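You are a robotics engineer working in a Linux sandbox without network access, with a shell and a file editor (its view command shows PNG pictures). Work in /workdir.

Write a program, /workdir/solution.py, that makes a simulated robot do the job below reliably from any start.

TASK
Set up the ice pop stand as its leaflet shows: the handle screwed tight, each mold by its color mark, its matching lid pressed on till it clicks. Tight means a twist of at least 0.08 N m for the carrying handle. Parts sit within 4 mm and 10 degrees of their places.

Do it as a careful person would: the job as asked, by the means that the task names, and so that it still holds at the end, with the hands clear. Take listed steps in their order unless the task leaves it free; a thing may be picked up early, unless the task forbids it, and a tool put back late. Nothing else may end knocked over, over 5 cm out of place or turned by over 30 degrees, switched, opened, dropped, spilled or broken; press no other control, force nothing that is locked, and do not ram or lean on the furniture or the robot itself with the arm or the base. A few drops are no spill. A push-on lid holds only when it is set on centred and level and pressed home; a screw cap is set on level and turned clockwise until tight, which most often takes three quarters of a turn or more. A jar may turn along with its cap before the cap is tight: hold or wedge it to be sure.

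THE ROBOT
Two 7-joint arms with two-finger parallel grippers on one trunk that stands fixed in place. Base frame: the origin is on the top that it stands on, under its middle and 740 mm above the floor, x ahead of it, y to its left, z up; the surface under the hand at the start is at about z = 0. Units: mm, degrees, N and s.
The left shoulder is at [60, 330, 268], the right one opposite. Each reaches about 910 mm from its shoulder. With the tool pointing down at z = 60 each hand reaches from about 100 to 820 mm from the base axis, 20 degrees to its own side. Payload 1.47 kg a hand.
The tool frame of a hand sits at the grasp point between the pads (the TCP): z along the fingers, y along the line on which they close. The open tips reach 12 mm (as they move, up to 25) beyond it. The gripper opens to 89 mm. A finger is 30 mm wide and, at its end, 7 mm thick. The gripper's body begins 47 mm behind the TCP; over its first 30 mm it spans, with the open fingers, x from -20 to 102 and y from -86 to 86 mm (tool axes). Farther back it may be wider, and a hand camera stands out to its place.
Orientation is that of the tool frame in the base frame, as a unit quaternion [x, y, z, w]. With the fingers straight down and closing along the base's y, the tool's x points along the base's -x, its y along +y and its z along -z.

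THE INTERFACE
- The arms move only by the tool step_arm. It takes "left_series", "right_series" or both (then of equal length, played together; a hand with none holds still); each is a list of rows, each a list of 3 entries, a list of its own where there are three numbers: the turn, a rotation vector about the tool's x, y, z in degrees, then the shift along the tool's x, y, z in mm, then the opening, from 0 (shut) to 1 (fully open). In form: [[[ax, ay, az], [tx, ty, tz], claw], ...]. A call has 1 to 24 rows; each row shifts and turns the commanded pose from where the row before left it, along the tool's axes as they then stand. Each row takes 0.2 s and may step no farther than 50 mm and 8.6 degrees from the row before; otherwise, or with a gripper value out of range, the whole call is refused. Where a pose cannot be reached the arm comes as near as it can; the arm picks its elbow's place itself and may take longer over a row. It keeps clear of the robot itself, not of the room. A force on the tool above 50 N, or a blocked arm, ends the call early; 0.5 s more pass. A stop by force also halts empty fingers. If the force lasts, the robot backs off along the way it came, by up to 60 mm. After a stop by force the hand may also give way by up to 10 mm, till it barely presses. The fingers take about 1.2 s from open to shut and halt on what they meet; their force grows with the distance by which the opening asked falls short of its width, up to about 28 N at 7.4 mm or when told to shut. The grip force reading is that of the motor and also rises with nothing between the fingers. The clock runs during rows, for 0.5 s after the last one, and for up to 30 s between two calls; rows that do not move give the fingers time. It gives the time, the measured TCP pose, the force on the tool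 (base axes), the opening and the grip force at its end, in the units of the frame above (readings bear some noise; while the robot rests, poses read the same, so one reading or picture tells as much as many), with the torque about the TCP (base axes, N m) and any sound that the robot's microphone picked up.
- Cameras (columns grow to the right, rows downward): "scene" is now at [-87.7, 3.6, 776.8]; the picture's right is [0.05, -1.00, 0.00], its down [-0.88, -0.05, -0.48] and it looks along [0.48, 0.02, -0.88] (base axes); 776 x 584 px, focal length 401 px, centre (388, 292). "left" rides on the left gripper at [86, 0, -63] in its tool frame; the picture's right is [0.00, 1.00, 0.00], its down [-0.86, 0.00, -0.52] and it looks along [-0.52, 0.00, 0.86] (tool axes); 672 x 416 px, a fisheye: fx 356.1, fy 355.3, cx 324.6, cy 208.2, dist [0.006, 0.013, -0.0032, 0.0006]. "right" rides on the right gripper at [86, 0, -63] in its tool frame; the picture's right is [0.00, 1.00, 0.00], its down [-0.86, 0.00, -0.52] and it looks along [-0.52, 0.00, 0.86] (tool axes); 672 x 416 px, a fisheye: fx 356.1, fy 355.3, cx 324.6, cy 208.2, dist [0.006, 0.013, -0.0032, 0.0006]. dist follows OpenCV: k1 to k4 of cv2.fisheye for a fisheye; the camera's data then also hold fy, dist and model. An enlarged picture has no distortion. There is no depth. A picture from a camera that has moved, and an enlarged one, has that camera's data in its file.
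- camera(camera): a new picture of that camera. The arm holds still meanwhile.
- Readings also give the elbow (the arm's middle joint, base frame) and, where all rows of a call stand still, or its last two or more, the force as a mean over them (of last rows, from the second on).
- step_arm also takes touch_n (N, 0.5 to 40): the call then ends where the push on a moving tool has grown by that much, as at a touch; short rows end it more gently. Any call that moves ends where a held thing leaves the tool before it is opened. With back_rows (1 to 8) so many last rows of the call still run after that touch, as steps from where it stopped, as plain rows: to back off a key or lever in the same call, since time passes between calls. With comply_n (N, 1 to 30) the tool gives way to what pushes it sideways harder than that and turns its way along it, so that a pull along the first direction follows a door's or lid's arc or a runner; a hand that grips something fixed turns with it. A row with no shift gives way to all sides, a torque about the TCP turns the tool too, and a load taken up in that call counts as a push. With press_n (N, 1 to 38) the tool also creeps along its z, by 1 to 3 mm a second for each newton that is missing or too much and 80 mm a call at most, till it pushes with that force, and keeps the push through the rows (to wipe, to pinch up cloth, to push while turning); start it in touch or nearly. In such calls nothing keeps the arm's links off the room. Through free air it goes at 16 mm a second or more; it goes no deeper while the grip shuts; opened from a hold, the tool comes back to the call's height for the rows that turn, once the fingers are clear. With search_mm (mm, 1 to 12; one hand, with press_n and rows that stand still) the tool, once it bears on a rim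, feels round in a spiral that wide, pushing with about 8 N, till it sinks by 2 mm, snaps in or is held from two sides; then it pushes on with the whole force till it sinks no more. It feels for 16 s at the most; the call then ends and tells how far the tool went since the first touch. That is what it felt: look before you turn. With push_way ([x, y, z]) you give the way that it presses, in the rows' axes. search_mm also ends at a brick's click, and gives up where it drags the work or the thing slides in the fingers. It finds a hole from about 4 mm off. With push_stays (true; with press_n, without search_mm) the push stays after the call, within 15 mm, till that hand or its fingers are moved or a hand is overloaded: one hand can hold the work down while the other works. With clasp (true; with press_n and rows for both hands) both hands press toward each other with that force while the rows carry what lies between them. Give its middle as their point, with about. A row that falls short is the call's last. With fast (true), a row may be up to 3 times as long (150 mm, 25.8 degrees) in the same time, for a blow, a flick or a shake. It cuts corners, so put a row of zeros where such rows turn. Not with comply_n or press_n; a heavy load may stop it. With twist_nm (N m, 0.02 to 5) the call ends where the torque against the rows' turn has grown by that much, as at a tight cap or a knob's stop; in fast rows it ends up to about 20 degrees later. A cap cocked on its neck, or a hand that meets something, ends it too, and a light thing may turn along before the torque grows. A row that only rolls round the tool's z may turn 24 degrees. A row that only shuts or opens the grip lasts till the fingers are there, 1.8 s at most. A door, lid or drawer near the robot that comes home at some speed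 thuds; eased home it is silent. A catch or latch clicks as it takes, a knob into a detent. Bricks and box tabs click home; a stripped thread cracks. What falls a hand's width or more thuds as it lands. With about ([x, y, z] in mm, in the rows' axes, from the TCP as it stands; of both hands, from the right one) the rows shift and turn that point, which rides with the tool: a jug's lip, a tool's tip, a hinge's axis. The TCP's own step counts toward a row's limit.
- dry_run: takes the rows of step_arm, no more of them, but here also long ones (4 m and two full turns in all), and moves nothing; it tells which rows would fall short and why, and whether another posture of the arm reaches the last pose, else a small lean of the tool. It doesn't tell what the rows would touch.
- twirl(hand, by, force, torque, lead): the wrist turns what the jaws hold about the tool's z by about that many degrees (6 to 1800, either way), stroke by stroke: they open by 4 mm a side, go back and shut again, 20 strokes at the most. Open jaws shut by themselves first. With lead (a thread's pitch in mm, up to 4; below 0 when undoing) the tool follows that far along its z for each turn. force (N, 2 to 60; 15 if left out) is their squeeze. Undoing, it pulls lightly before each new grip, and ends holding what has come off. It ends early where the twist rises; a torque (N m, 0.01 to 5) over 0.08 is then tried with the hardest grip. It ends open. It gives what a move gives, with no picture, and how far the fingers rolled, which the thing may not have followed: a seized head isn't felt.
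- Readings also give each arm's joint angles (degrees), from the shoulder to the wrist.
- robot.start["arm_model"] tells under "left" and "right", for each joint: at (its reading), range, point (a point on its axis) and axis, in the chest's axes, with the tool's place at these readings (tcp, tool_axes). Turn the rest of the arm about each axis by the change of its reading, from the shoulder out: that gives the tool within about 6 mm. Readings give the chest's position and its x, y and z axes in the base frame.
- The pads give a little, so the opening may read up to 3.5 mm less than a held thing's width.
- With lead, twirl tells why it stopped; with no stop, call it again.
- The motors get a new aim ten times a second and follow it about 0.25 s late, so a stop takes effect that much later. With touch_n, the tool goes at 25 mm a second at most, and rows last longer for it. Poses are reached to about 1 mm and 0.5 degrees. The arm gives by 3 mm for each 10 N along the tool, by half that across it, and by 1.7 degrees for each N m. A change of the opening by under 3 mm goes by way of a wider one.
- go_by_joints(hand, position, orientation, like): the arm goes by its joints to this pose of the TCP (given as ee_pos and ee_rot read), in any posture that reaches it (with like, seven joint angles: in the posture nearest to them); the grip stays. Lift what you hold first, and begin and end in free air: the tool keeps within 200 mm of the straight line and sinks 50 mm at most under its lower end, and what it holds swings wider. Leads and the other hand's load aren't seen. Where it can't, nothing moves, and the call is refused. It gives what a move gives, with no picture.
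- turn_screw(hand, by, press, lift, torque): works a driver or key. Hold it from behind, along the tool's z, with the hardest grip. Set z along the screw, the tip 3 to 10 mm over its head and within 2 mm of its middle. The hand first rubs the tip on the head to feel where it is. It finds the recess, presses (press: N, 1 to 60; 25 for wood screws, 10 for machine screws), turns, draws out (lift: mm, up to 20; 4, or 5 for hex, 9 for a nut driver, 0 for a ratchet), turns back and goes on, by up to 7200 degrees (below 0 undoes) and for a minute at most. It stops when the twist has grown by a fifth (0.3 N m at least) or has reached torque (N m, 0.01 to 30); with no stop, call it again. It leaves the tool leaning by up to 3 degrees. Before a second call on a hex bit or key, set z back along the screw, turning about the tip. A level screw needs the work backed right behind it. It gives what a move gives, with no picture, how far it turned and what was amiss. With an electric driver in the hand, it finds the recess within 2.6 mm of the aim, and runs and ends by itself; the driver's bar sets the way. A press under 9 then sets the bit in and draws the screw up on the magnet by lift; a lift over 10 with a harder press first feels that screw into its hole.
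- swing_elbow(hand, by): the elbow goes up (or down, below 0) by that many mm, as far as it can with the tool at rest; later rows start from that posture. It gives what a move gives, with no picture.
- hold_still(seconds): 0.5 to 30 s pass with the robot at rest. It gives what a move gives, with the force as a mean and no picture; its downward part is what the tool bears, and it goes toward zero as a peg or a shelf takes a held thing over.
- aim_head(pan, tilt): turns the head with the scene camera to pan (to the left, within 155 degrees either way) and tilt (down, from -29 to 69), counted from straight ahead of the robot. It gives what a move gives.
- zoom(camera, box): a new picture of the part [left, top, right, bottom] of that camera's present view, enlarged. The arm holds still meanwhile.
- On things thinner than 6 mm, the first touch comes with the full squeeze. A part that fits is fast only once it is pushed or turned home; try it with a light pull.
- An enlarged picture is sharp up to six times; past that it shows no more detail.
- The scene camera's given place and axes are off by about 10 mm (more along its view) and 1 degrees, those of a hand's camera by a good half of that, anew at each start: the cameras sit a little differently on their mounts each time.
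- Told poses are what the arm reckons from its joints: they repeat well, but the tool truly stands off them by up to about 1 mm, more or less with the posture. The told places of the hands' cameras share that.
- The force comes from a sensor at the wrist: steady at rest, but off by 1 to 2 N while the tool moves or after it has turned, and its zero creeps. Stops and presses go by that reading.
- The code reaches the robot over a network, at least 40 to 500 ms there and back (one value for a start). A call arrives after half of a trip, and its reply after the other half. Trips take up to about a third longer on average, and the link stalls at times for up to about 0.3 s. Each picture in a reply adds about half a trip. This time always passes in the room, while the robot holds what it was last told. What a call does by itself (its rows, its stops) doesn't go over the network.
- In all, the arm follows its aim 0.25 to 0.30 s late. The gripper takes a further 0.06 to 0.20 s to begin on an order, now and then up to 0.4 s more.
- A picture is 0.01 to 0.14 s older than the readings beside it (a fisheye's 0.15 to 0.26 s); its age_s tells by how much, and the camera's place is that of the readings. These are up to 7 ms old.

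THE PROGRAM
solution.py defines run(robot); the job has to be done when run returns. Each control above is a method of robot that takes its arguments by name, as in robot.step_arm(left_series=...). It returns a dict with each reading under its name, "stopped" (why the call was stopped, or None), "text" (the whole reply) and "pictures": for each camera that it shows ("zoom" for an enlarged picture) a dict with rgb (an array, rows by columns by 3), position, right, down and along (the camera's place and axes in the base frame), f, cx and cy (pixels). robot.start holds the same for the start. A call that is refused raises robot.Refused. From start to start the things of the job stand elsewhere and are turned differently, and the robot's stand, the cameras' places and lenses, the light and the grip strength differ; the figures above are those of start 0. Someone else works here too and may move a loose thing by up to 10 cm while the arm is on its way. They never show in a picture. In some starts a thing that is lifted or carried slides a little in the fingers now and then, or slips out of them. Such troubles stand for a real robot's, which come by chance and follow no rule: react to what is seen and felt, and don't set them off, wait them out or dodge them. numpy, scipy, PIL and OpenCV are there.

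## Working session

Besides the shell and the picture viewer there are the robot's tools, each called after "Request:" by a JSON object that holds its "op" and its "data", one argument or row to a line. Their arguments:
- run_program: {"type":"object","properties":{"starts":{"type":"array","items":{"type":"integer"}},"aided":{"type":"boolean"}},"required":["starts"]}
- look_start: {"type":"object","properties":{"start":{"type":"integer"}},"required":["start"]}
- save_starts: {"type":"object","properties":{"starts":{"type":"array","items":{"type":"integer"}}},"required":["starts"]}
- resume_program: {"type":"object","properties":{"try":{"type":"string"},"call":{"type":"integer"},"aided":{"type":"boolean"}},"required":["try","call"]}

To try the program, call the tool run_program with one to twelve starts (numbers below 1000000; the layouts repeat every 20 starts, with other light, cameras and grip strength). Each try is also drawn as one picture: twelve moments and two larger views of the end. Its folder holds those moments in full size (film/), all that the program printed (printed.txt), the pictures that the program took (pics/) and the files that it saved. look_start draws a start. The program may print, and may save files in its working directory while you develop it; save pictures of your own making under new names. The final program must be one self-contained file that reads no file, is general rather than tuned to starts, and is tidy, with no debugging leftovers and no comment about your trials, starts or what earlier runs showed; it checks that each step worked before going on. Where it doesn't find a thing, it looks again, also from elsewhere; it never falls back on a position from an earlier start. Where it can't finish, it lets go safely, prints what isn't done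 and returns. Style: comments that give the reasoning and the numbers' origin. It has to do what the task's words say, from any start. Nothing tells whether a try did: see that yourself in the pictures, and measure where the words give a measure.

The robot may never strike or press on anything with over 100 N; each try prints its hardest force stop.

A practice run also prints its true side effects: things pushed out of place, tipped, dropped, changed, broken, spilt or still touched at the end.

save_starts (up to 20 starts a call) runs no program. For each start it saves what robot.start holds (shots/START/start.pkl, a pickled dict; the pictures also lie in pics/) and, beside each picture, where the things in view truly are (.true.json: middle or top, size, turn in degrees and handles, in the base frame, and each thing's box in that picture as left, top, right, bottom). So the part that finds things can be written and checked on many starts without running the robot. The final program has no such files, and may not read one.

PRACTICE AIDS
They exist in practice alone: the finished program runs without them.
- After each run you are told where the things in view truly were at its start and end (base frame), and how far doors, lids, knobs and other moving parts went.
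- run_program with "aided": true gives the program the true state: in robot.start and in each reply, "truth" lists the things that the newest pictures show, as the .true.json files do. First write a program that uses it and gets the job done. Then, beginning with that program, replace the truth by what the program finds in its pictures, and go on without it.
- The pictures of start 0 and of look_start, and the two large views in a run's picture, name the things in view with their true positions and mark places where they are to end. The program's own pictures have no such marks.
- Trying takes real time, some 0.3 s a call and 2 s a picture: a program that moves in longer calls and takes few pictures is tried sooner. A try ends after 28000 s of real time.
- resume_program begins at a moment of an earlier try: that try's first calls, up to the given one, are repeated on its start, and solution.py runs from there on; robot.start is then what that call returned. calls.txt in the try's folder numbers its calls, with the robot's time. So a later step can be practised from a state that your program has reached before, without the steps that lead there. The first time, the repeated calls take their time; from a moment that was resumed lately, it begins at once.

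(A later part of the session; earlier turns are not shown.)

```bash
cd /workdir && cat src/30_vision.py
```

```text
# ---------------------------------------------------------------------------
# Vision: a known shape is searched for by the contrast along its outline, then fitted to edges
# ---------------------------------------------------------------------------

# Hue and saturation after white balance. Wood and grey are there to compete with the parts.
TINTS = {name: saturation * np.exp(1j * np.radians(hue)) for name, hue, saturation in (
    ("yellow", 47, 0.88), ("blue", 227, 0.72), ("pink", 333, 0.58), ("purple", 268, 0.61),
    ("green", 133, 0.61), ("wood", 34, 0.53), ("shaded wood", 29, 0.66), ("grey", 0, 0.0))}
DARK = 0.36             # black parts show about 0.23 of white, shaded white 0.5 and more


def white_of(rgb):
    """A camera's colour for white: the bright, pale, unclipped pixels (table, stand, wall)."""
    pixels = rgb[::3, ::3].reshape(-1, 3).astype(np.float32)
    top = pixels.max(1)
    pale = pixels[(pixels.min(1) > 0.55 * top) & (top < 250)]
    return np.median(pale[pale.sum(1) >= np.percentile(pale.sum(1), 60)], 0)


def sample(image, uv):
    """Interpolated values of an image at an array (rows, columns, 2) of pixel positions."""
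    return cv2.remap(image, uv.astype(np.float32) - 0.5, None, cv2.INTER_LINEAR,
                     borderMode=cv2.BORDER_REPLICATE)


class View:
    """A picture with its camera. The mount is the frame in which the camera's error is constant."""

    def __init__(self, picture, mount, white, error, hands=()):
        self.picture, self.mount = picture, mount
        self.image = cv2.GaussianBlur(picture["rgb"].astype(np.float32) / white, (0, 0), 0.7)
        self.hands = list(hands)    # boxes round the robot's hands as they stood
        self.maps = {}
        self.correct(error)

    def correct(self, error):
        """Put the camera where it truly is: off its told place by a shift and a turn."""
        told = np.array([self.picture[axis] for axis in ("right", "down", "along")])
        self.origin = self.picture["position"] + self.mount @ error[:3]
        self.axes = told @ turn(*(self.mount @ error[3:]))[:3, :3].T

    def project(self, points):
        lens = self.picture
        x, y, z = np.moveaxis((points - self.origin) @ self.axes.T, -1, 0)
        if lens.get("model") == "fisheye":
            radius = np.hypot(x, y) + 1e-9
            angle = np.arctan2(radius, z)
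            scale = angle * np.polyval([*lens["dist"][::-1], 1.0], angle ** 2) / radius
        else:
            scale = 1.0 / np.maximum(z, 1.0)
        return np.stack([lens["cx"] + lens["f"] * x * scale,
                         lens["cy"] + lens.get("fy", lens["f"]) * y * scale], -1)

    def slopes(self, points):
        """Pixels per mm that each point moves along the base's axes: (points, 2, 3)."""
        here = self.project(points)
        return np.stack([self.project(points + 0.1 * axis) - here for axis in np.eye(3)], -1) / 0.1

    def pixels_per_mm(self, point):
        return self.picture["f"] / np.linalg.norm(point - self.origin)

    def shows(self, uv, border=4):
        """Which pixel positions are in the picture."""
        return ((uv > border) & (uv < np.array(self.image.shape[1::-1]) - border)).all(-1)

    def tint(self):
        """Hue and saturation as one complex number. In the darkest pixels they are mostly grain."""
        hue, saturation, value = cv2.split(cv2.cvtColor(self.image, cv2.COLOR_RGB2HSV))
        return saturation * value / (value + 0.02) * np.exp(1j * np.radians(hue))

    def likeness(self, colour, blur=0.0):
        """For each pixel, from 0 to 1, how surely it is of this colour. "any" is any of the six
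        but black, which slots and shadows look like too."""
        if ("any", 0.0) not in self.maps:
            votes = {name: np.exp(-np.abs(self.tint - tint) ** 2 / 0.04) for name, tint in TINTS.items()}
            votes["black"] = votes["grey"] / (1 + np.exp(np.minimum((self.image.max(2) - DARK) / 0.04, 30)))
            total = sum(votes[name] for name in TINTS) + 1e-9
            for name in LEAFLET_ORDER:
                self.maps[name, 0.0] = (votes[name] / total).astype(np.float32)
            self.maps["any", 0.0] = sum(self.maps[name, 0.0] for name in LEAFLET_ORDER if name != "black")
        blur = round(float(blur), 1)
        if (colour, blur) not in self.maps:
            sharp = self.image if colour is None else self.maps[colour, 0.0]
            self.maps[colour, blur] = cv2.GaussianBlur(sharp, (0, 0), blur) if blur else sharp
        return self.maps[colour, blur]

    def tinge(self, colour):
        """Like likeness, but it fades only slowly where glare washes the colour out, as on edges."""
        if colour not in self.maps:
            if colour == "any":
                tinge = np.max([self.tinge(name) for name in LEAFLET_ORDER], 0)
            elif colour == "black":
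                tinge = np.minimum(1, 2.8 * (DARK + 0.2 - self.image.max(2))) - 1.5 * np.abs(self.tint)
            else:
                ratio = self.tint / TINTS[colour]
                tinge = np.minimum(1, ratio.real) - 1.6 * np.abs(ratio.imag)
            self.maps[colour] = np.maximum(tinge, self.likeness(colour)).astype(np.float32)
        return self.maps[colour]


class Finder:
    """Looks for one shape in some views; boxes in the way hide parts of its outline."""

    def __init__(self, views, shape, colour, in_the_way=()):
        self.views, self.shape, self.colour = views, shape, colour
        self.in_the_way = list(in_the_way)

    def outline(self, view, pose, spacing):
        """Points on the silhouette that nothing hides, their pixels and outward normals, and how
        many points the whole silhouette has."""
        pieces = [carry(pose, points) for points in self.shape]
        # Hulls are taken in a flat picture aimed at the shape, where straight edges stay straight.
        ahead = np.concatenate(pieces).mean(0) - view.origin
        ahead /= np.linalg.norm(ahead)
        side = np.cross(view.axes[1], ahead)
        basis = np.array([side, np.cross(ahead, side), ahead])

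        def flatten(points):
            x = (points - view.origin) @ basis.T
            return view.picture["f"] * x[:, :2] / np.maximum(x[:, 2:], 1.0)

        hulls = []
        for points in pieces:
            ring = cv2.convexHull(flatten(points).astype(np.float32), returnPoints=False).ravel()
            hulls.append(points[np.append(ring, ring[0])])
        rims = [flatten(hull) for hull in hulls]
        points, ways, owners = [], [], []
        for own, (hull, rim) in enumerate(zip(hulls, rims)):
            run = np.append(0, np.cumsum(np.hypot(*np.diff(rim, axis=0).T)))
            at = np.arange(min(spacing, run[-1]) / 2, run[-1], spacing)
            points.append(np.stack([np.interp(at, run, hull[:, i]) for i in range(3)], 1))
            ways.append(np.diff(hull, axis=0)[np.searchsorted(run, at, "right") - 1])
            owners.append(np.full(len(at), own))
        points, ways, owners = map(np.concatenate, (points, ways, owners))
        flat, outer = flatten(points), np.ones(len(points), bool)
        for own, rim in enumerate(rims):
            edge, off = np.diff(rim, axis=0), flat[:, None] - rim[:-1]
            depth = (edge[:, 0] * off[..., 1] - edge[:, 1] * off[..., 0]) / (np.hypot(*edge.T) + 1e-9)
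            outer &= (owners == own) | (depth.min(1) < -1.5)
        seen = outer & ~blocked(view.origin, points, self.in_the_way + view.hands)
        points, ways = points[seen], ways[seen]
        uv = view.project(points)
        along = view.project(points + 0.1 * ways / np.linalg.norm(ways, axis=1)[:, None]) - uv
        normals = along[:, ::-1] * (1, -1) / (np.hypot(*along.T)[:, None] + 1e-12)
        return points, uv, normals, outer.sum()

    def contrast(self, view, pose, offsets, step):
        """How well the outline parts the shape from its ground, for each of many small shifts:
        the sums over its points, and how many count."""
        scale = view.pixels_per_mm(pose[:3, 3])
        points, uv, normals, whole = self.outline(view, pose, 4.0 * scale)
        if not len(points):
            return np.zeros((2, len(offsets)))
        uv = uv + (offsets @ view.slopes(points).reshape(-1, 3).T).reshape(len(offsets), -1, 2)
        reach = max(1.5, 0.6 * step * scale)
        image = view.likeness(self.colour, 0.5 * round(reach))
        across = sample(image, uv - reach * normals) - sample(image, uv + reach * normals)
        if self.colour is None:
            # White and steel have no colour of their own: any clean edge along the outline
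            # counts, however faint, but print and wood grain, which also change along it, do not.
            way = 1.5 * reach * normals[:, ::-1] * (1, -1)
            along = np.linalg.norm(sample(image, uv - way) - sample(image, uv + way), axis=2)
            across = np.linalg.norm(across, axis=2)
            across = (across - along) / (across + along + 0.04)
        seen = view.shows(uv)
        # A mostly hidden outline must not win on the strength of a few points.
        return np.array([(across * seen).sum(1), np.maximum(seen.sum(1), 0.5 * whole)])

    def search(self, seeds, offsets, step):
        """The best shift of each seed pose, as (score, pose), the best first."""
        found = []
        for seed in seeds:
            total, count = sum(self.contrast(view, seed, offsets, step) for view in self.views)
            score = total / np.maximum(count, 1)
            found.append((float(score.max()), shift(*offsets[score.argmax()]) @ seed))
        return sorted(found, key=lambda item: -item[0])

    def edges(self, view, pose, reach):
        """The picture's edges within reach (pixels) of the outline: the outline's points and
        normals, the pixels matched, and how clear each match is (0 to 1)."""
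        points, uv, normals, _ = self.outline(view, pose, 3.0)
        seen = view.shows(uv)
        points, uv, normals = points[seen], uv[seen], normals[seen]
        if not len(points):
            return points, normals, uv, np.zeros(0)
        scale, reach = view.pixels_per_mm(pose[:3, 3]), int(np.ceil(reach))
        deep = int(max(3, 3.5 * scale))     # glossy parts mirror their ground for 3 mm from the outline
        lines = uv[:, None] + np.arange(-reach - deep, reach + 4)[:, None] * normals[:, None]
        way = max(1.0, 0.4 * scale) * normals[:, None, ::-1] * (1, -1)

        def profile(image):
            return np.mean([sample(image, lines + side * way) for side in (-2, -1, 0, 1, 2)], 0)

        def at(values, offset):
            return values[:, deep + offset:deep + offset + 2 * reach + 1]

        shade = profile(view.image)
        before, here, after = [np.linalg.norm(at(shade, k + 1) - at(shade, k - 1), axis=2) for k in (-1, 0, 1)]
        clear = here / (here + 0.04) * (here >= before) * (here > after)
        if self.colour is not None:
            tinge = profile(view.tinge(self.colour))
            inside = np.max([at(tinge, -2), at(tinge, -3), np.mean([at(tinge, -k) for k in range(2, deep + 1)], 0)], 0)
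            clear *= np.sqrt(np.clip(2.0 * (inside - np.minimum(at(tinge, 2), at(tinge, 3))) - 0.1, 0, 1))
            clear *= here ** 2 / (here ** 2 + 0.03 ** 2)
        offsets = np.arange(-reach, reach + 1)
        best = np.arange(len(points)), (clear * np.exp(-0.5 * (offsets / (reach + 1.0)) ** 2)).argmax(1)
        bend = np.minimum(before[best] - 2 * here[best] + after[best], -1e-6)
        offset = offsets[best[1]] + np.clip(0.5 * (before[best] - after[best]) / bend, -0.5, 0.5)
        return points, normals, uv + offset[:, None] * normals, clear[best]

    def fit(self, guess, spread, frame=None, reach=4.0):
        """Fit a pose to the edges: (support, pose).

        spread tells how far the guess may be off, in mm along and degrees about the axes of a
        frame (by default the base's axes at the guess); reach, how far off (mm) edges are looked
        for at first.
        """
        frame = shift(*guess[:3, 3]) if frame is None else frame
        pivot, axes = frame[:3, 3], np.kron(np.eye(2), frame[:3, :3])
        stiffness = axes @ np.diag(1.0 / np.square(spread)) @ axes.T
        change, pose = np.zeros(6), guess
        for share in (1.0, 1.0, 0.7, 0.7, 0.5, 0.35, 0.25, 0.0):
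            matrix, pull = stiffness.copy(), -stiffness @ change
            for view in self.views:
                scale = view.pixels_per_mm(pivot)
                # Neighbouring points err together: 8 mm of outline make one measure, which is
                # good to 0.25 mm and a thousandth of the distance.
                trust = 3.0 / (8 * scale) / (scale * (0.25 + np.linalg.norm(pivot - view.origin) / 1000)) ** 2
                pixels = max(2.0, 0.8 * scale, share * reach * scale)
                points, normals, found, clear = self.edges(view, pose, pixels)
                if len(points):
                    miss = ((found - view.project(points)) * normals).sum(1)
                    slope = np.einsum("pi,pij->pj", normals, view.slopes(points))
                    slope = np.hstack([slope, np.radians(np.cross(points - pivot - change[:3], slope))])
                    weight = trust * clear / (1 + (miss / (0.4 * pixels)) ** 2)
                    matrix += slope.T @ (weight[:, None] * slope)
                    pull += slope.T @ (weight * miss)
            change += np.linalg.solve(matrix, pull)
            pose = nudge(guess, change, pivot)
        return self.support(pose), pose

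    def support(self, pose):
        """The share of the outline in view that has an edge within 1 mm, or 1.5 pixels."""
        hits = [[]]
        for view in self.views:
            near = max(1.5, view.pixels_per_mm(pose[:3, 3]))
            points, _, found, clear = self.edges(view, pose, near + 0.5)
            hits.append((np.linalg.norm(found - view.project(points), axis=1) < near) & (clear > 0.3))
        hits = np.concatenate(hits)
        return hits.sum() / max(len(hits), 40)

    def best(self, seeds, offsets, step, spread, frame=None, tries=2):
        """Search, then fit the best few: (support, pose)."""
        found = self.search(seeds, offsets, step)[:tries]
        return max((self.fit(pose, spread, frame, max(3.0, step)) for _, pose in found), key=lambda item: item[0])


def calibrate(views, sightings, stand, spread):
    """A camera's error from its views of the stand's marks: (error, stand's pose, worst slack).

    sightings holds the stand as each view alone shows it; spread, how far the stand may be off
    in x, y, z and heading. Each view gets some slack, since the arm stands up to 1 mm off.
    """
    marks, matches = Finder(views, SHAPES["stand"], "any"), []
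    for view, sighting in zip(views, sightings):
        points, normals, found, clear = marks.edges(view, sighting, 2.0)
        good = clear > 0.3
        matches.append((carry(inverse(sighting), points[good]), normals[good], found[good]))

    def placed(values):
        return nudge(stand, np.array([*values[6:9], 0, 0, values[9]]))

    def misses(values):
        slack = values[10:].reshape(-1, 3)
        # What is expected beforehand: the mount within 8 mm and 0.7 degrees, the arm within 0.5 mm.
        rows = [values[:3] / 8.0, values[3:6] / 0.7, values[6:10] / spread, slack.ravel() / 0.5]
        for view, off, (points, normals, found) in zip(views, slack, matches):
            view.correct(values[:6])
            miss = ((view.project(carry(placed(values), points) + off) - found) * normals).sum(1)
            rows.append(miss / 2.0)
        return np.concatenate(rows)

    values = least_squares(misses, np.zeros(10 + 3 * len(views))).x
    misses(values)
    return values[:6], placed(values), np.abs(values[10:]).max()


def patches(view, colour, points, in_the_way, count):
    """The middles of the largest patches of a colour on a map of points 4 mm apart."""
    uv = view.project(points)
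    seen = view.shows(uv) & ~blocked(view.origin, points.reshape(-1, 3), in_the_way + view.hands).reshape(uv.shape[:2])
    amount = cv2.GaussianBlur(sample(view.likeness(colour, 1.0), uv) * seen, (0, 0), 2.5)
    found = []
    while len(found) < count and amount.max() > 0.2:
        found.append(points[np.unravel_index(amount.argmax(), amount.shape)])
        amount[np.linalg.norm(points - found[-1], axis=2) < 40] = 0
    return found
```

```bash
cd /workdir && cat src/40_arm.py src/50_rig.py
```

```text
# ---------------------------------------------------------------------------
# The robot: its arms' joints and bodies, its moves and its cameras
# ---------------------------------------------------------------------------

FULLY_OPEN = 88.7
PAD_MIDDLE = 8.0        # along the tool's z
CAMERA_IN_TOOL = np.array([86.0, 0.0, -63.0])
CAMERA_PITCH = 31.2     # between the tool's z and the camera's view


class Trouble(Exception):
    """A step did not work out."""


def fingertip(opening):
    """How far the tips reach beyond the TCP: 26 mm at most, as the fingers swing on 55 mm links."""
    return 26 - 55 + np.sqrt(55 ** 2 - (opening / 2 - 9.5) ** 2)


def hand_boxes(opening):
    """The hand in the tool's frame, as measured in pictures from the other hand; pads first."""
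    half, tip = opening / 2, fingertip(opening)
    finger = [box((-16, 16), (half, half + 7), (tip - 40, tip)),
              box((-8, 8), (half, half + 13), (tip - 50, tip - 9)),
              shift(0, half + 15, tip - 43) @ turn(x=-40) @ box((-7, 7), (0, 44), (-20, 0)),
              box((-7, 7), (0, min(half + 50, 86)), (-85, -47))]
    body = [box((-20, 28), (-51, 51), (-80, -47)), box((-28, 32), (-51, 51), (-112, -80)),
            box((-37, 37), (-51, 51), (-150, -112)),
            box((-56, -34), (-17, 17), (-118, -81)),    # plug housing
            box((70, 108), (-16, 16), (-99, -60)),      # camera
            box((30, 95), (-16, 16), (-127, -92)),      # its bracket
            box((-42, 42), (-42, 42), (-290, -150))]    # last link of the arm
    return np.array([turn(z=side) @ part for part in finger for side in (0, 180)] + body)


def viewpoint(point, yaw, slant, away):
    """The tool pose whose camera looks at a point from so far away, slanting from the vertical."""
    pose = pointing_down(yaw, slant - CAMERA_PITCH)
    sight = turn(y=-CAMERA_PITCH)[:3, 2]
    return shift(*point) @ pose @ shift(*-(CAMERA_IN_TOOL + away * sight))


class Camera:
    """A camera with what has been learned of it: its white and its mount's error."""

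    def __init__(self, robot, name, picture, mount):
        self.robot, self.name = robot, name
        self.white, self.error = white_of(picture["rgb"]), np.zeros(6)
        self.first, self.first_mount = View(picture, mount[:3, :3], self.white, self.error), mount

    def take(self, mount, hands, points=None):
        """A view; given points, it is enlarged to the part of the picture that holds them."""
        if points is None:
            picture = self.robot.camera(camera=self.name)["pictures"][self.name]
        else:
            self.first.correct(self.error)
            uv = self.first.project(carry(self.first_mount @ inverse(mount), points))
            size = np.array(self.first.image.shape[1::-1])
            low = np.clip(uv.min(0) - 8, 0, size - 80)
            high = np.clip(uv.max(0) + 8, low + 70, size - 1)
            reply = self.robot.zoom(camera=self.name, box=[int(v) for v in (*low, *high)])
            picture = reply["pictures"]["zoom"]
        return View(picture, mount[:3, :3], self.white, self.error, hands)


class Arm:
    """One arm: its readings, what it holds, and a model of its joints."""

    def __init__(self, start, side):
        self.side, self.sign = side, 1 if side == "left" else -1
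        self.load = None            # the part that it holds,
        self.hold = None            # that part's pose in the tool's frame,
        self.held_width = None      # and the opening that it is held with
        self.read(start)
        self.opening = self.width   # as last asked for
        model = start["arm_model"][side]
        chest = shift(*start["chest position"])
        chest[:3, :3] = np.transpose(start["chest axes"])
        self.zero, self.range = np.array(model["at"]), np.array(model["range"])
        self.points = carry(chest, model["point"])
        self.axes = model["axis"] @ chest[:3, :3].T
        self.axes /= np.linalg.norm(self.axes, axis=1)[:, None]
        self.tool = chest @ shift(*model["tcp"]) @ turn(*rotation_vector(np.transpose(model["tool_axes"])))
        self.twists = np.zeros((7, 4, 4))
        self.twists[:, :3, :3] = np.cross(np.eye(3), self.axes[:, None])
        self.twists[:, :3, 3] = np.cross(self.points, self.axes)
        # At rest the hand is out at its side, clear of the other arm and of the head's view.
        self.rest = shift(400, 420 * self.sign, 320) @ pointing_down(135 * self.sign)
        self.rest_joints = self.solve(self.rest, np.array([-15.0, -25, 0, 125, 0, 80, -60]))

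    def read(self, reply):
        self.pose = shift(*reply[f"{self.side}_ee_pos"])
        self.pose[:3, :3] = Rotation.from_quat(reply[f"{self.side}_ee_rot"]).as_matrix()
        self.joints = np.array(reply[f"{self.side}_joint angles"])
        self.width = reply[f"{self.side}_grip_width"]
        self.force = np.array(reply[f"{self.side}_wrist_force"])
        if self.load:
            self.load.pose = self.pose @ self.hold

    def forward(self, joints):
        """The tool's pose, and a point on each joint's axis and that axis."""
        angles = np.radians(joints - self.zero)[:, None, None]
        turns = np.eye(4) + np.sin(angles) * self.twists + (1 - np.cos(angles)) * self.twists @ self.twists
        chain = np.array(list(itertools.accumulate(turns, np.matmul)))
        points = np.einsum("jik,jk->ji", chain[:, :3, :3], self.points) + chain[:, :3, 3]
        return chain[-1] @ self.tool, points, np.einsum("jik,jk->ji", chain[:, :3, :3], self.axes)

    def solve(self, goal, joints):
        """Joint angles for a pose by least steps from the given ones, as the robot takes them."""
        for _ in range(40):
            tool, points, axes = self.forward(joints)
            turning = cv2.Rodrigues(goal[:3, :3] @ tool[:3, :3].T)[0].ravel()
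            miss = np.append((goal[:3, 3] - tool[:3, 3]) / 300, turning)    # 300 mm weigh as a radian
            if np.abs(miss).max() < 2e-3:
                return joints
            slopes = np.vstack([np.cross(axes, tool[:3, 3] - points).T / 300, axes.T])
            step = slopes.T @ np.linalg.solve(slopes @ slopes.T + 1e-3 * np.eye(6), miss)
            joints = joints + np.degrees(step) * min(1, 0.3 / np.abs(step).max())
        return None

    def follow(self, poses, joints, spare=4.0):
        """The joint angles along a path; None if one jumps or runs to within spare of its limit."""
        track = []
        for pose in poses:
            after = self.solve(pose, joints)
            if after is None or np.abs(after - joints).max() > 25:
                return None
            room = [np.minimum(q - self.range[:, 0], self.range[:, 1] - q) for q in (joints, after)]
            if ((room[1] < spare) & (room[1] < room[0] - 0.3)).any():
                return None
            track.append(after)
            joints = after
        return track

    def links(self, joints):
        """Boxes round the upper arm, the forearm and the wrist."""
        tool, points, _ = self.forward(joints)
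        shoulder, elbow, wrist = points[[1, 3, 5]]
        return [beam(shoulder, elbow, 65), beam(elbow, wrist, 60), beam(wrist, carry(tool, (0, 0, -247)), 50)]

    def hand(self):
        """Boxes round the hand as it stands."""
        return list(self.pose @ hand_boxes(self.width))


SPARE_JOINTS = np.array([12, 12, 12, 9, 12, 12, 16])    # degrees that plans leave for corrections


class Rig:
    """Both arms and the three cameras, with moves that keep clear of all that is known."""

    def __init__(self, robot):
        self.robot = robot
        self.arms = [Arm(robot.start, side) for side in ("left", "right")]
        self.cameras = {arm.side: Camera(robot, arm.side, robot.start["pictures"][arm.side], arm.pose)
                        for arm in self.arms}
        self.parts, self.fixtures = [], []
        self.clicks = 0     # how many the microphone has picked up
        self.call("aim_head", pan=0.0, tilt=62.0)   # the middle of the work is then mid-picture
        self.cameras["scene"] = Camera(robot, "scene", robot.camera(camera="scene")["pictures"]["scene"], np.eye(4))

    def other(self, arm):
        return self.arms[arm is self.arms[0]]

    def call(self, control, **arguments):
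        try:
            reply = getattr(self.robot, control)(**arguments)
        except self.robot.Refused as refusal:
            raise Trouble(f"{control} was refused: {refusal}") from None
        for arm in self.arms:
            arm.read(reply)
        self.clicks += bool(re.search("heard:.*(snap|click)", reply["text"]))
        return reply

    def look(self, arm=None, points=None):
        """A view from a hand's camera or, without an arm, from the head."""
        hands = [part for each in self.arms for part in each.hand()]
        if arm is None:
            links = [part for each in self.arms for part in each.links(each.joints)]
            return self.cameras["scene"].take(np.eye(4), hands + links, points)
        return self.cameras[arm.side].take(arm.pose, arm.hand()[:6] + self.other(arm).hand(), points)

    # -- Keeping clear

    def things(self, but=()):
        """Boxes round the known things."""
        return self.fixtures + [solid for part in self.parts if part.pose is not None and part not in but
                                for solid in part.pose @ part.solid]

    def hand_room(self, poses, opening, but=(), load=None, floor=None):
        """The least gap between a hand at these poses, with its load's boxes, and the things.

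        Given a floor, the fingers may reach down to it; else they too stay above the clutter.
        """
        hand = np.array(poses)[:, None] @ hand_boxes(opening)
        things = self.things(but) + PILLAR
        room = min(gap(hand, things), gap(hand if floor is None else hand[:, 4:], CLUTTER))
        if floor is not None and lowest(hand) < floor:
            return -1.0
        if load is not None:
            room = min(room, gap(np.array(poses)[:, None] @ load, things))
        return room

    def arm_room(self, arm, poses, track, other_pose=None, other_joints=None):
        """The least gap between an arm along a path and the other arm, or its links and the things."""
        other = self.other(arm)
        if other_pose is None:
            other_pose, other_joints = other.pose, other.joints
        links = np.array([arm.links(joints) for joints in track])
        hand = np.array(poses)[:, None] @ hand_boxes(arm.width)
        other_links, other_hand = other.links(other_joints), list(other_pose @ hand_boxes(other.width))
        # The joint model is good to 6 mm, and the robot's elbow strays some more from my guess.
        return min(gap(links, other_links + other_hand + self.things([arm.load])) - 15,
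                   gap(hand, other_links) - 15, gap(hand, other_hand))

    def reach(self, arm, poses):
        """The joint angles along these poses when the arm comes to them from its rest; or None."""
        for extra_roll in (0, 360, -360):
            track = arm.follow(self.leg(arm.rest, poses[0], extra_roll), arm.rest_joints, spare=SPARE_JOINTS)
            track = track and arm.follow(poses, track[-1], spare=SPARE_JOINTS)
            if track:
                return track
        return None

    @staticmethod
    def leg(start, goal, extra_roll):
        """A straight way in rows of at most 40 mm and 8 degrees."""
        fine = glide(start, goal, (0.05,), extra_roll)[0]
        count = max(1, int(np.ceil(20 * max(distance(start, fine) / 40, misturn(start, fine) / 8))))
        return list(glide(start, goal, np.arange(1, count + 1) / count, extra_roll))

    def route(self, arm, goal, wanted=18.0):
        """Poses that take a hand to a goal in free air: straight, or else up, across and down."""
        load = arm.hold @ arm.load.solid if arm.load else None

        def room(poses):
            return self.hand_room(poses, max(arm.width, arm.opening), [arm.load], load)

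        def raised(pose, height):
            return shift(z=max(0.0, height - pose[2, 3])) @ pose

        wanted = min(wanted, room([arm.pose]) - 1, room([goal]) - 1)
        aside = np.array([340.0, 240 * arm.sign, 340])
        best = -np.inf, None
        for height, turn_aside in ((0, None), (220, None), (280, None), (350, None), (300, 0), (300, 1)):
            first, last = raised(arm.pose, height), raised(goal, height)
            for extra_roll in (0, 360, -360):
                if turn_aside is None:
                    across = self.leg(first, last, extra_roll)
                else:   # All turning is done before or after a stop out at the arm's own side.
                    via = (first, last)[turn_aside].copy()
                    via[:3, 3] = aside
                    across = (self.leg(first, via, extra_roll * turn_aside)
                              + self.leg(via, last, extra_roll * (1 - turn_aside)))
                poses = (stepped(arm.pose, [first], 30) if distance(arm.pose, first) else []) + across
                poses += stepped(last, [goal], 30) if distance(last, goal) else []
                track = arm.follow(poses, arm.joints, spare=5.0)
                if track:
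                    spare = min(room(stepped(arm.pose, poses, 15, 5)) - wanted, self.arm_room(arm, poses, track) - 3)
                    if spare >= 0:
                        return poses
                    best = max(best, (spare, poses), key=lambda item: item[0])
                    break
        if best[0] < min(0.0, 5 - wanted):
            raise Trouble(f"the {arm.side} arm has no clear way")
        return best[1]

    # -- Moving

    def play(self, arm, poses, **options):
        """Play poses as rows, and a still one so that a picture finds the arm at rest.

        Gives the last reply; only a touch that was asked for may end the rows early.
        """
        poses = list(poses) + ([] if options else [poses[-1]])
        for begin in range(0, len(poses), 24):
            rows, before = [], arm.pose
            for pose in poses[begin:begin + 24]:
                step = inverse(before) @ pose
                turning = rotation_vector(step)
                turning *= min(1.0, 8.55 / (np.linalg.norm(turning) + 1e-9))
                rows.append([turning.tolist(), step[:3, 3].tolist(), min(1.0, arm.opening / FULLY_OPEN)])
                before = before @ shift(*step[:3, 3]) @ turn(*turning)
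            reply = self.call("step_arm", **{f"{arm.side}_series": rows}, **options)
            self.check_load(arm)
            if options and reply["stopped"]:
                break
            if not options and (distance(arm.pose, before) > 6 or misturn(arm.pose, before) > 4):
                raise Trouble(f"the {arm.side} arm fell short: {reply['stopped']}")
        return reply

    def check_load(self, arm):
        """Fingers that have shut further get time to shut fully, which shows that they are empty."""
        if arm.load and arm.width < max(1.5, arm.held_width - 2):
            self.call("hold_still", seconds=1.0)
            arm.held_width = arm.width
            if arm.width < 1.5:
                part, arm.load = arm.load, None
                part.pose = None
                raise Trouble(f"the {part.name} slipped out of the {arm.side} hand")

    def move(self, arm, *corners):
        """Straight from corner to corner."""
        self.play(arm, stepped(arm.pose, corners, 20))

    def feel(self, arm, *corners, force=6.0, stride=5.0):
        """The same, slowly, till a touch; gives how far from the last corner that ended."""
        self.play(arm, stepped(arm.pose, corners, stride), touch_n=force)
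        return distance(arm.pose, corners[-1])

    def ease(self, arm, *corners):
        """Slowly through a tight place where nothing should touch."""
        if self.feel(arm, *corners) > 4:
            raise Trouble(f"something is in the way of the {arm.side} hand")

    def travel(self, arm, goal):
        """Through free air; by way of the rest if the joints have wandered too far for that."""
        try:
            poses = self.route(arm, goal)
        except Trouble:
            self.retire(arm, always=True)
            poses = self.route(arm, goal)
        self.play(arm, poses)

    def grip(self, arm, opening):
        arm.opening = opening
        self.call("step_arm", **{f"{arm.side}_series": [[[0, 0, 0], [0, 0, 0], min(1.0, opening / FULLY_OPEN)]]})

    def retire(self, arm, always=False):
        """Take an arm to its rest, and its elbow back up if it has wandered."""
        if distance(arm.pose, arm.rest) > 10:
            self.play(arm, self.route(arm, arm.rest))
        if np.abs(arm.joints - arm.rest_joints).max() > (3 if always else 12):
            self.call("go_by_joints", hand=arm.side, position=arm.rest[:3, 3].tolist(), like=arm.rest_joints.tolist(),
                      orientation=Rotation.from_matrix(arm.rest[:3, :3]).as_quat().tolist())
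```

```bash
cd /workdir && cat src/60_survey.py
```

```text
# ---------------------------------------------------------------------------
# Finding things
# ---------------------------------------------------------------------------

WORK_AREA = (90.0, 600.0), (-440.0, 440.0)
WIDE_AREA = (-60.0, 720.0), (-620.0, 620.0)     # as far as a hand can pick something up
SURE = 0.6      # support of a fit that is believed: wrong ones mostly get under 0.4
LIKELY = 0.4    # enough where there is other evidence, or where a closer look will follow
FLAT = (3, 3, 0.3, 0.1, 0.1, 3)     # spread of a thing that can only slide on what it stands on
ANYHOW = (5, 5, 5, 8, 8, 8)
# How parts come to rest, as turns about their z and then their y; the usual way first.
RESTING = {"mold": ((0, -88.6), (90, -87.3), (0, 0), (0, 180)),
           "lid": ((0, 77), (0, 103), (90, 70), (90, 109)),
           "handle": ((0, 0), (0, 86))}


def resting(part, spot, way, yaw):
    """A part that rests in one of its ways with its middle over a spot of the ground."""
    pose = turn(z=yaw) @ turn(y=way[1]) @ turn(z=way[0]) @ shift(z=-MIDDLES[part.kind])
    return shift(*spot) @ shift(z=-carry(pose, np.concatenate(part.shape))[:, 2].min()) @ pose


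def turned(part, pose, *change):
    """A part's pose turned about its middle by a rotation vector in the base's axes."""
    return nudge(pose, np.array([0, 0, 0, *change]), part.middle(pose))


def corners_of(part, margin, pose=None):
    """Points round a part, to enlarge a picture to."""
    cube = grid(1, 1, 1, 1)
    points = np.concatenate([carry(solid, cube) for solid in (part.pose if pose is None else pose) @ part.solid])
    return (points[:, None] + margin * cube).reshape(-1, 3)


class Survey(Rig):
    """Knows where the parts are."""

    def __init__(self, robot):
        super().__init__(robot)
        self.stand, self.handle = Part("stand", "any"), Part("handle", None)
        self.molds = {colour: Part("mold", colour) for colour in LEAFLET_ORDER}
        self.lids = {colour: Part("lid", colour) for colour in LEAFLET_ORDER}
        self.parts = [self.stand, self.handle, *self.molds.values(), *self.lids.values()]
        self.seats = {}     # each colour's row and column in the stand
        self.rack = None

    def finder(self, part, views):
        return Finder(views, part.shape, part.colour, self.things([part]))

    def overview(self, area=WORK_AREA):
        """An area as the head sees it, with the arms out of the way."""
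        for arm in sorted(self.arms, key=lambda arm: -arm.sign * arm.pose[1, 3]):
            self.retire(arm)
        return self.look(None, np.array(list(itertools.product(*area, (0, 100)))))

    def close_views(self, points, count):
        """Views of some points from the empty hands, from directions at least 35 degrees apart."""
        middle, views = (points.min(0) + points.max(0)) / 2, []
        for arm in sorted(self.arms, key=lambda arm: -arm.sign * middle[1]):
            for slant, yaw in itertools.product((30, 10, 45), (0, 180, 90, 135, 45, 240, 300)):
                if len(views) == count or arm.load:
                    break
                goal = viewpoint(middle, yaw * arm.sign, slant, 290)
                eye = carry(goal, CAMERA_IN_TOOL)
                if (all(angle_between(eye - middle, view.origin - middle) > 35 for view in views)
                        and not blocked(eye, middle[None] + (0, 0, 15), self.fixtures + PILLAR)[0]
                        and self.hand_room([goal], arm.width) > 25 and self.reach(arm, [goal])):
                    self.retire(self.other(arm))
                    self.travel(arm, goal)
                    views.append(self.look(arm, points))
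        return views

    # -- The first look

    def survey(self):
        for part in self.parts:
            part.pose = None
        for arm in self.arms:
            self.grip(arm, FULLY_OPEN)
        scene = self.overview()
        self.stand.pose = self.find_stand(scene)
        self.find_rack([scene])
        # The handle is tall, so the hands have to know of it before they go anywhere.
        self.find_at_rest(self.handle, scene, [])
        views = [view for arm in self.arms for view in self.calibrate_hand(arm)]
        scene = self.overview()
        self.calibrate_head(scene)
        self.read_marks(views)
        self.find_rack(views + [scene])
        for part in (*self.molds.values(), self.handle):
            self.find_at_rest(part, scene, views)

    def find_stand(self, view):
        marks = Finder([view], SHAPES["stand"], "any")
        seeds = [shift(*spot) @ turn(z=yaw) for spot in grid(60, 120, 180) + (270, 0, STAND_TOP)
                 for yaw in range(-90, 90, 9)]
        found = marks.search(seeds, grid(6, 30, 30), 6)[:4]
        seeds = [pose @ turn(z=yaw) for _, pose in found for yaw in (-6, -3, 0, 3, 6)]
        support, pose = marks.best(seeds, grid(2, 6, 6), 2, (5, 5, 20, 0.1, 0.1, 3))
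        if support < SURE:
            raise Trouble("the stand was not found")
        # The scale tells the head's error, not the stand's height: back along the line of sight.
        sight = pose[:3, 3] - view.origin
        return shift(*(view.origin + sight * (STAND_TOP - view.origin[2]) / sight[2])) @ turn(z=heading(pose))

    def sighting(self, view):
        """The stand as one view shows it whose camera may be off: (support, pose)."""
        seeds = [self.stand.pose @ shift(z=up) @ turn(z=yaw) for yaw in (-2, 0, 2) for up in range(-24, 25, 8)]
        return self.finder(self.stand, [view]).best(seeds, grid(3, 42, 42), 3, (10, 10, 15, 1.5, 1.5, 2), tries=3)

    def calibrate_hand(self, arm):
        """Look at the marks from near and far and from three sides to learn the mount's error."""
        views, sightings = [], []
        for yaw, slant, away in ((180, 30, 290), (90, 35, 260), (0, 5, 270), (0, 31, 165)):
            goal = viewpoint(self.stand.pose[:3, 3], yaw * arm.sign, slant, away)
            if self.hand_room([goal], arm.width) > 20 and self.reach(arm, [goal]):
                self.travel(arm, goal)
                view = self.look(arm)
                support, pose = self.sighting(view)
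                if support > 0.75:
                    views.append(view)
                    sightings.append(pose)
        self.retire(arm)
        if len(views) < 3:
            raise Trouble(f"the {arm.side} camera did not find the stand")
        # The second hand is tied to the first one's result, so that the two agree.
        spread = (30, 30, 0.3, 3) if arm is self.arms[0] else (0.7, 0.7, 0.3, 0.3)
        error, pose, slack = calibrate(views, sightings, self.stand.pose, spread)
        if slack > 2.5:
            raise Trouble("the stand moved while it was looked at")
        self.cameras[arm.side].error, self.stand.pose = error, pose
        return views

    def calibrate_head(self, view):
        support, pose = self.sighting(view)
        if support < SURE:
            raise Trouble("the head did not find the stand")
        self.cameras["scene"].error = calibrate([view], [pose], self.stand.pose, (0.3, 0.3, 0.3, 0.2))[0]

    def read_marks(self, views):
        """Give each colour the seat whose mark shows it best."""
        score = np.zeros((6, 6))
        for view in views:
            for seat, (row, column) in enumerate(SEATS):
                points = carry(self.stand.pose, grid(2, 2, 12) + (row * MARK_ROW, column * SEAT_PITCH, 0))
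                uv = view.project(points)[None]
                seen = view.shows(uv) & ~blocked(view.origin, points, self.things([self.stand]) + view.hands)
                score[:, seat] += [np.mean(sample(view.likeness(colour), uv) * seen) for colour in LEAFLET_ORDER]
        seats = linear_sum_assignment(-score)[1]
        if score[range(6), seats].min() < 1.0:
            raise Trouble("the stand's marks could not be read")
        self.seats = {colour: SEATS[seat] for colour, seat in zip(LEAFLET_ORDER, seats)}

    def find_rack(self, views):
        """Find the rack by the six lids' plates, and then each lid in it."""
        plates = Finder(views[-1:], [SHAPES["lid"][0] + (x, y, 0) for x, y in RACK_PLACES], "any")
        seeds = [shift(*spot) @ turn(z=yaw) for spot in grid(60, 120, 120) + (400, 0, RACK_TOP) for yaw in (-8, 0, 8)]
        support, self.rack = plates.best(seeds, grid(4, 32, 32), 4, (5, 5, 0.1, 0.1, 0.1, 4))
        if support < LIKELY:
            raise Trouble("the rack was not found")
        self.fixtures = [self.rack @ RACK, self.rack @ LEAFLET]
        places = [self.rack @ shift(x, y) for x, y in RACK_PLACES]
        for lid in self.lids.values():
            lid.pose = None
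        for lid in self.lids.values():
            support, pose = self.finder(lid, views).best(places, grid(2, 6, 6), 2, (4, 4, 0.5, 0.5, 0.5, 4), tries=1)
            lid.pose = pose if support > LIKELY else None

    def ground(self, area, step):
        """A map of points on what a part could lie on: the stand, the rack, or else a board."""
        x, y = np.meshgrid(np.arange(*area[0], step), np.arange(*area[1], step), indexing="ij")
        points = np.stack([x, y, np.full_like(x, BOARD_TOP)], -1)
        for solid, top in ((self.stand.pose @ self.stand.solid[0], STAND_TOP), (self.rack @ RACK, RACK_TOP)):
            points[(np.abs(carry(inverse(solid), points)[..., :2]) < 1).all(-1), 2] = top
        return points

    def candidates(self, part, view, ways, area):
        """Poses at which a view may show a part at rest: the best at each place, the best first."""
        if part.colour:
            others = self.things([part, self.stand])[len(self.fixtures):]
            spots = np.reshape(patches(view, part.colour, self.ground(area, 4.0) + (0, 0, 15), others, 6), (-1, 3))
            spots, step, twist = spots - (0, 0, 15), 4.0, 12
        else:   # The handle has no colour to go by, so every place is tried.
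            spots, step, twist = self.ground(area, 56.0).reshape(-1, 3), 3.0, 8
            spots = spots[view.shows(view.project(spots))]
        shapes = [resting(part, (0, 0, 0), way, yaw) for way in ways
                  for yaw in range(0, 360 if way[1] % 180 else 180 if part.colour else 1, twist)]
        seeds, found = [shift(*spot) @ shape for spot in spots for shape in shapes], []
        for _, pose in self.finder(part, [view]).search(seeds, grid(step, 28, 28), step):
            if len(found) < 6 and all(np.linalg.norm(part.middle(pose) - part.middle(known)) > 25 for known in found):
                found.append(pose)
        return found

    def find_at_rest(self, part, scene, views):
        """Look for a mold or the handle as it usually rests. From afar a mold's taper hardly
        shows, so it is tried both ways round."""
        seeds = self.candidates(part, scene, RESTING[part.kind][:1], WORK_AREA)
        if part.kind == "mold":
            seeds = [turned(part, pose, 0, 0, yaw) for pose in seeds[:2] for yaw in (0, 180)]
        part.pose = None
        if seeds:
            support, pose = self.finder(part, views + [scene]).best(seeds, grid(2, 8, 8), 2, (5, 5, 1, 0.1, 0.1, 6), tries=4)
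            part.pose = pose if support > LIKELY else None

    # -- Looking again

    def sight(self, part, views, spread, needed=SURE):
        """Bring a part's pose up to date; tells whether it is still about where it was."""
        frame, finder = shift(*part.middle()), self.finder(part, views)
        support, pose = finder.fit(part.pose, spread, frame)
        if support < 0.75:
            seeds = [turned(part, part.pose, 0, 0, yaw) for yaw in (-8, -4, 0, 4, 8)]
            other_support, other = finder.best(seeds, grid(2, 12, 12), 2, spread, frame)
            if other_support > support + 0.05:
                support, pose = other_support, other
        if support < needed:
            return False
        if part is self.stand:
            for other in self.parts:
                if other.fitted:
                    other.pose = pose @ inverse(part.pose) @ other.pose
        part.pose = pose
        return True

    def pin_to_stand(self, view):
        """Shift a view's camera so that it shows the slots where the stand is held to be. What it
        then measures near the stand is free of the errors of arm and mount."""
        support, pose = Finder([view], SLOTS, None, self.things([self.stand])).fit(
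            self.stand.pose, (2, 2, 0.1, 0.1, 0.1, 0.5), reach=2.5)
        if support < SURE:
            raise Trouble("the stand is not where it was")
        view.origin = view.origin - (pose - self.stand.pose)[:3, 3]

    def sight_load(self, arm, views):
        """Measure how a held part sits: between the pads it slides and swivels, but stays centred."""
        part, pads = arm.load, arm.pose @ shift(z=PAD_MIDDLE)
        finder, spread = self.finder(part, views), (2, 0.7, 2, 3, 4, 3)
        support, pose = finder.fit(part.pose, spread, pads)
        if support < 0.75:
            seeds = [pads @ turn(y=swivel) @ inverse(pads) @ part.pose for swivel in range(-45, 46, 5)]
            other_support, other = finder.best(seeds, grid(2, x=20, z=24) @ pads[:3, :3].T, 2, spread, pads, tries=3)
            if other_support > support + 0.05:
                support, pose = other_support, other
        if support < LIKELY:
            raise Trouble(f"the {part.name} is not seen in the {arm.side} hand")
        part.pose, arm.hold = pose, inverse(arm.pose) @ pose

    def follow(self, group, frame, view):
        """How a group of parts that stand on one thing has slid, as a motion; None if it is not seen."""
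        shape = [carry(inverse(frame) @ part.pose, points) for part in group if part.colour for points in part.shape]
        colours = {part.colour for part in group if part.colour}
        finder = Finder([view], shape, colours.pop() if len(colours) == 1 else "any")
        support, pose = finder.fit(frame, FLAT)
        if support < SURE:
            seeds = [shift(*spot) @ frame @ turn(z=yaw) for spot in grid(52, 104, 104) for yaw in range(-48, 49, 6)]
            found = finder.search(seeds, grid(4, 28, 28), 4)[:4]
            seeds = [pose @ turn(z=yaw) for _, pose in found for yaw in (-3, 0, 3)]
            support, pose = finder.best(seeds, grid(2, 4, 4), 2, FLAT, tries=4)
        return pose @ inverse(frame) if support > LIKELY else None

    def look_round(self):
        """See anew where everything is. A loose part that is not where it was counts as lost."""
        scene = self.overview()
        group = [self.stand] + [part for part in self.parts if part.fitted]
        motion = self.follow(group, self.stand.pose, scene)
        if motion is None:
            raise Trouble("the stand was not found")
        for part in group:
            part.pose = motion @ part.pose
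        loose = [part for part in self.parts if part not in group + [arm.load for arm in self.arms]
                 and part.pose is not None]
        racked = [part for part in loose if part.kind == "lid" and gap(part.pose @ part.solid, self.rack @ RACK) < -20]
        motion = self.follow(racked, self.rack, scene) if len(racked) > 1 else None
        if motion is not None:
            self.rack, self.fixtures[0] = motion @ self.rack, motion @ self.fixtures[0]
            for lid in racked:
                lid.pose = motion @ lid.pose
        for part in loose:
            if not self.sight(part, [scene], FLAT, LIKELY):
                part.pose = None

    def locate(self, part, guess):
        """Go and look at a place, and try the part there in every attitude: (support, pose)."""
        views = self.close_views(part.middle(guess) + grid(70, 70, 70, 70), 3)
        if len(views) < 2:
            return 0.0, guess
        finder = self.finder(part, views)
        support, pose = finder.best([guess, turned(part, guess, 0, 0, 180)], grid(3, 15, 15, 15), 3, ANYHOW)
        if support > 0.8:
            return support, pose
        seeds = [shift(*part.middle(guess)) @ turn(z=yaw) @ turn(y=tilt) @ turn(z=roll) @ shift(z=-MIDDLES[part.kind])
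                 for tilt in range(0, 181, 18) for yaw in np.arange(0, 360, 18 / max(np.sin(np.radians(tilt)), 0.05))
                 for roll in range(0, 180 if part.colour else 1, 45)]
        seeds = [turned(part, seed, *change) for _, seed in finder.search(seeds, grid(6, 24, 24, 24), 6)[:6]
                 for change in grid(9, 9, 9, 9)]
        return max((support, pose), finder.best(seeds, grid(3, 6, 6, 6), 3, ANYHOW, tries=5), key=lambda fit: fit[0])

    def lookouts(self):
        """Views to seek a lost part in: from the head, then from the hands, which see what it can't."""
        for area in (WORK_AREA, WIDE_AREA):
            yield self.overview(area), area
        for y in (0, 260, -260):
            for view in self.close_views(grid(170, 170, 170) + (330, y, 0), 2):
                yield view, WIDE_AREA

    def hunt(self, part):
        """Find a lost part, however it lies."""
        tried = []
        for view, area in self.lookouts():
            finder = self.finder(part, [view])
            fits = [finder.fit(pose, ANYHOW) for pose in self.candidates(part, view, RESTING[part.kind], area)]
            for support, guess in sorted(fits, key=lambda fit: -fit[0])[:2]:
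                if support > 0.3 and all(np.linalg.norm(part.middle(guess) - spot) > 25 for spot in tried):
                    tried.append(part.middle(guess))
                    support, pose = self.locate(part, guess)
                    if support > SURE:
                        part.pose = pose
                        return
        raise Trouble(f"the {part.name} was not found")
```

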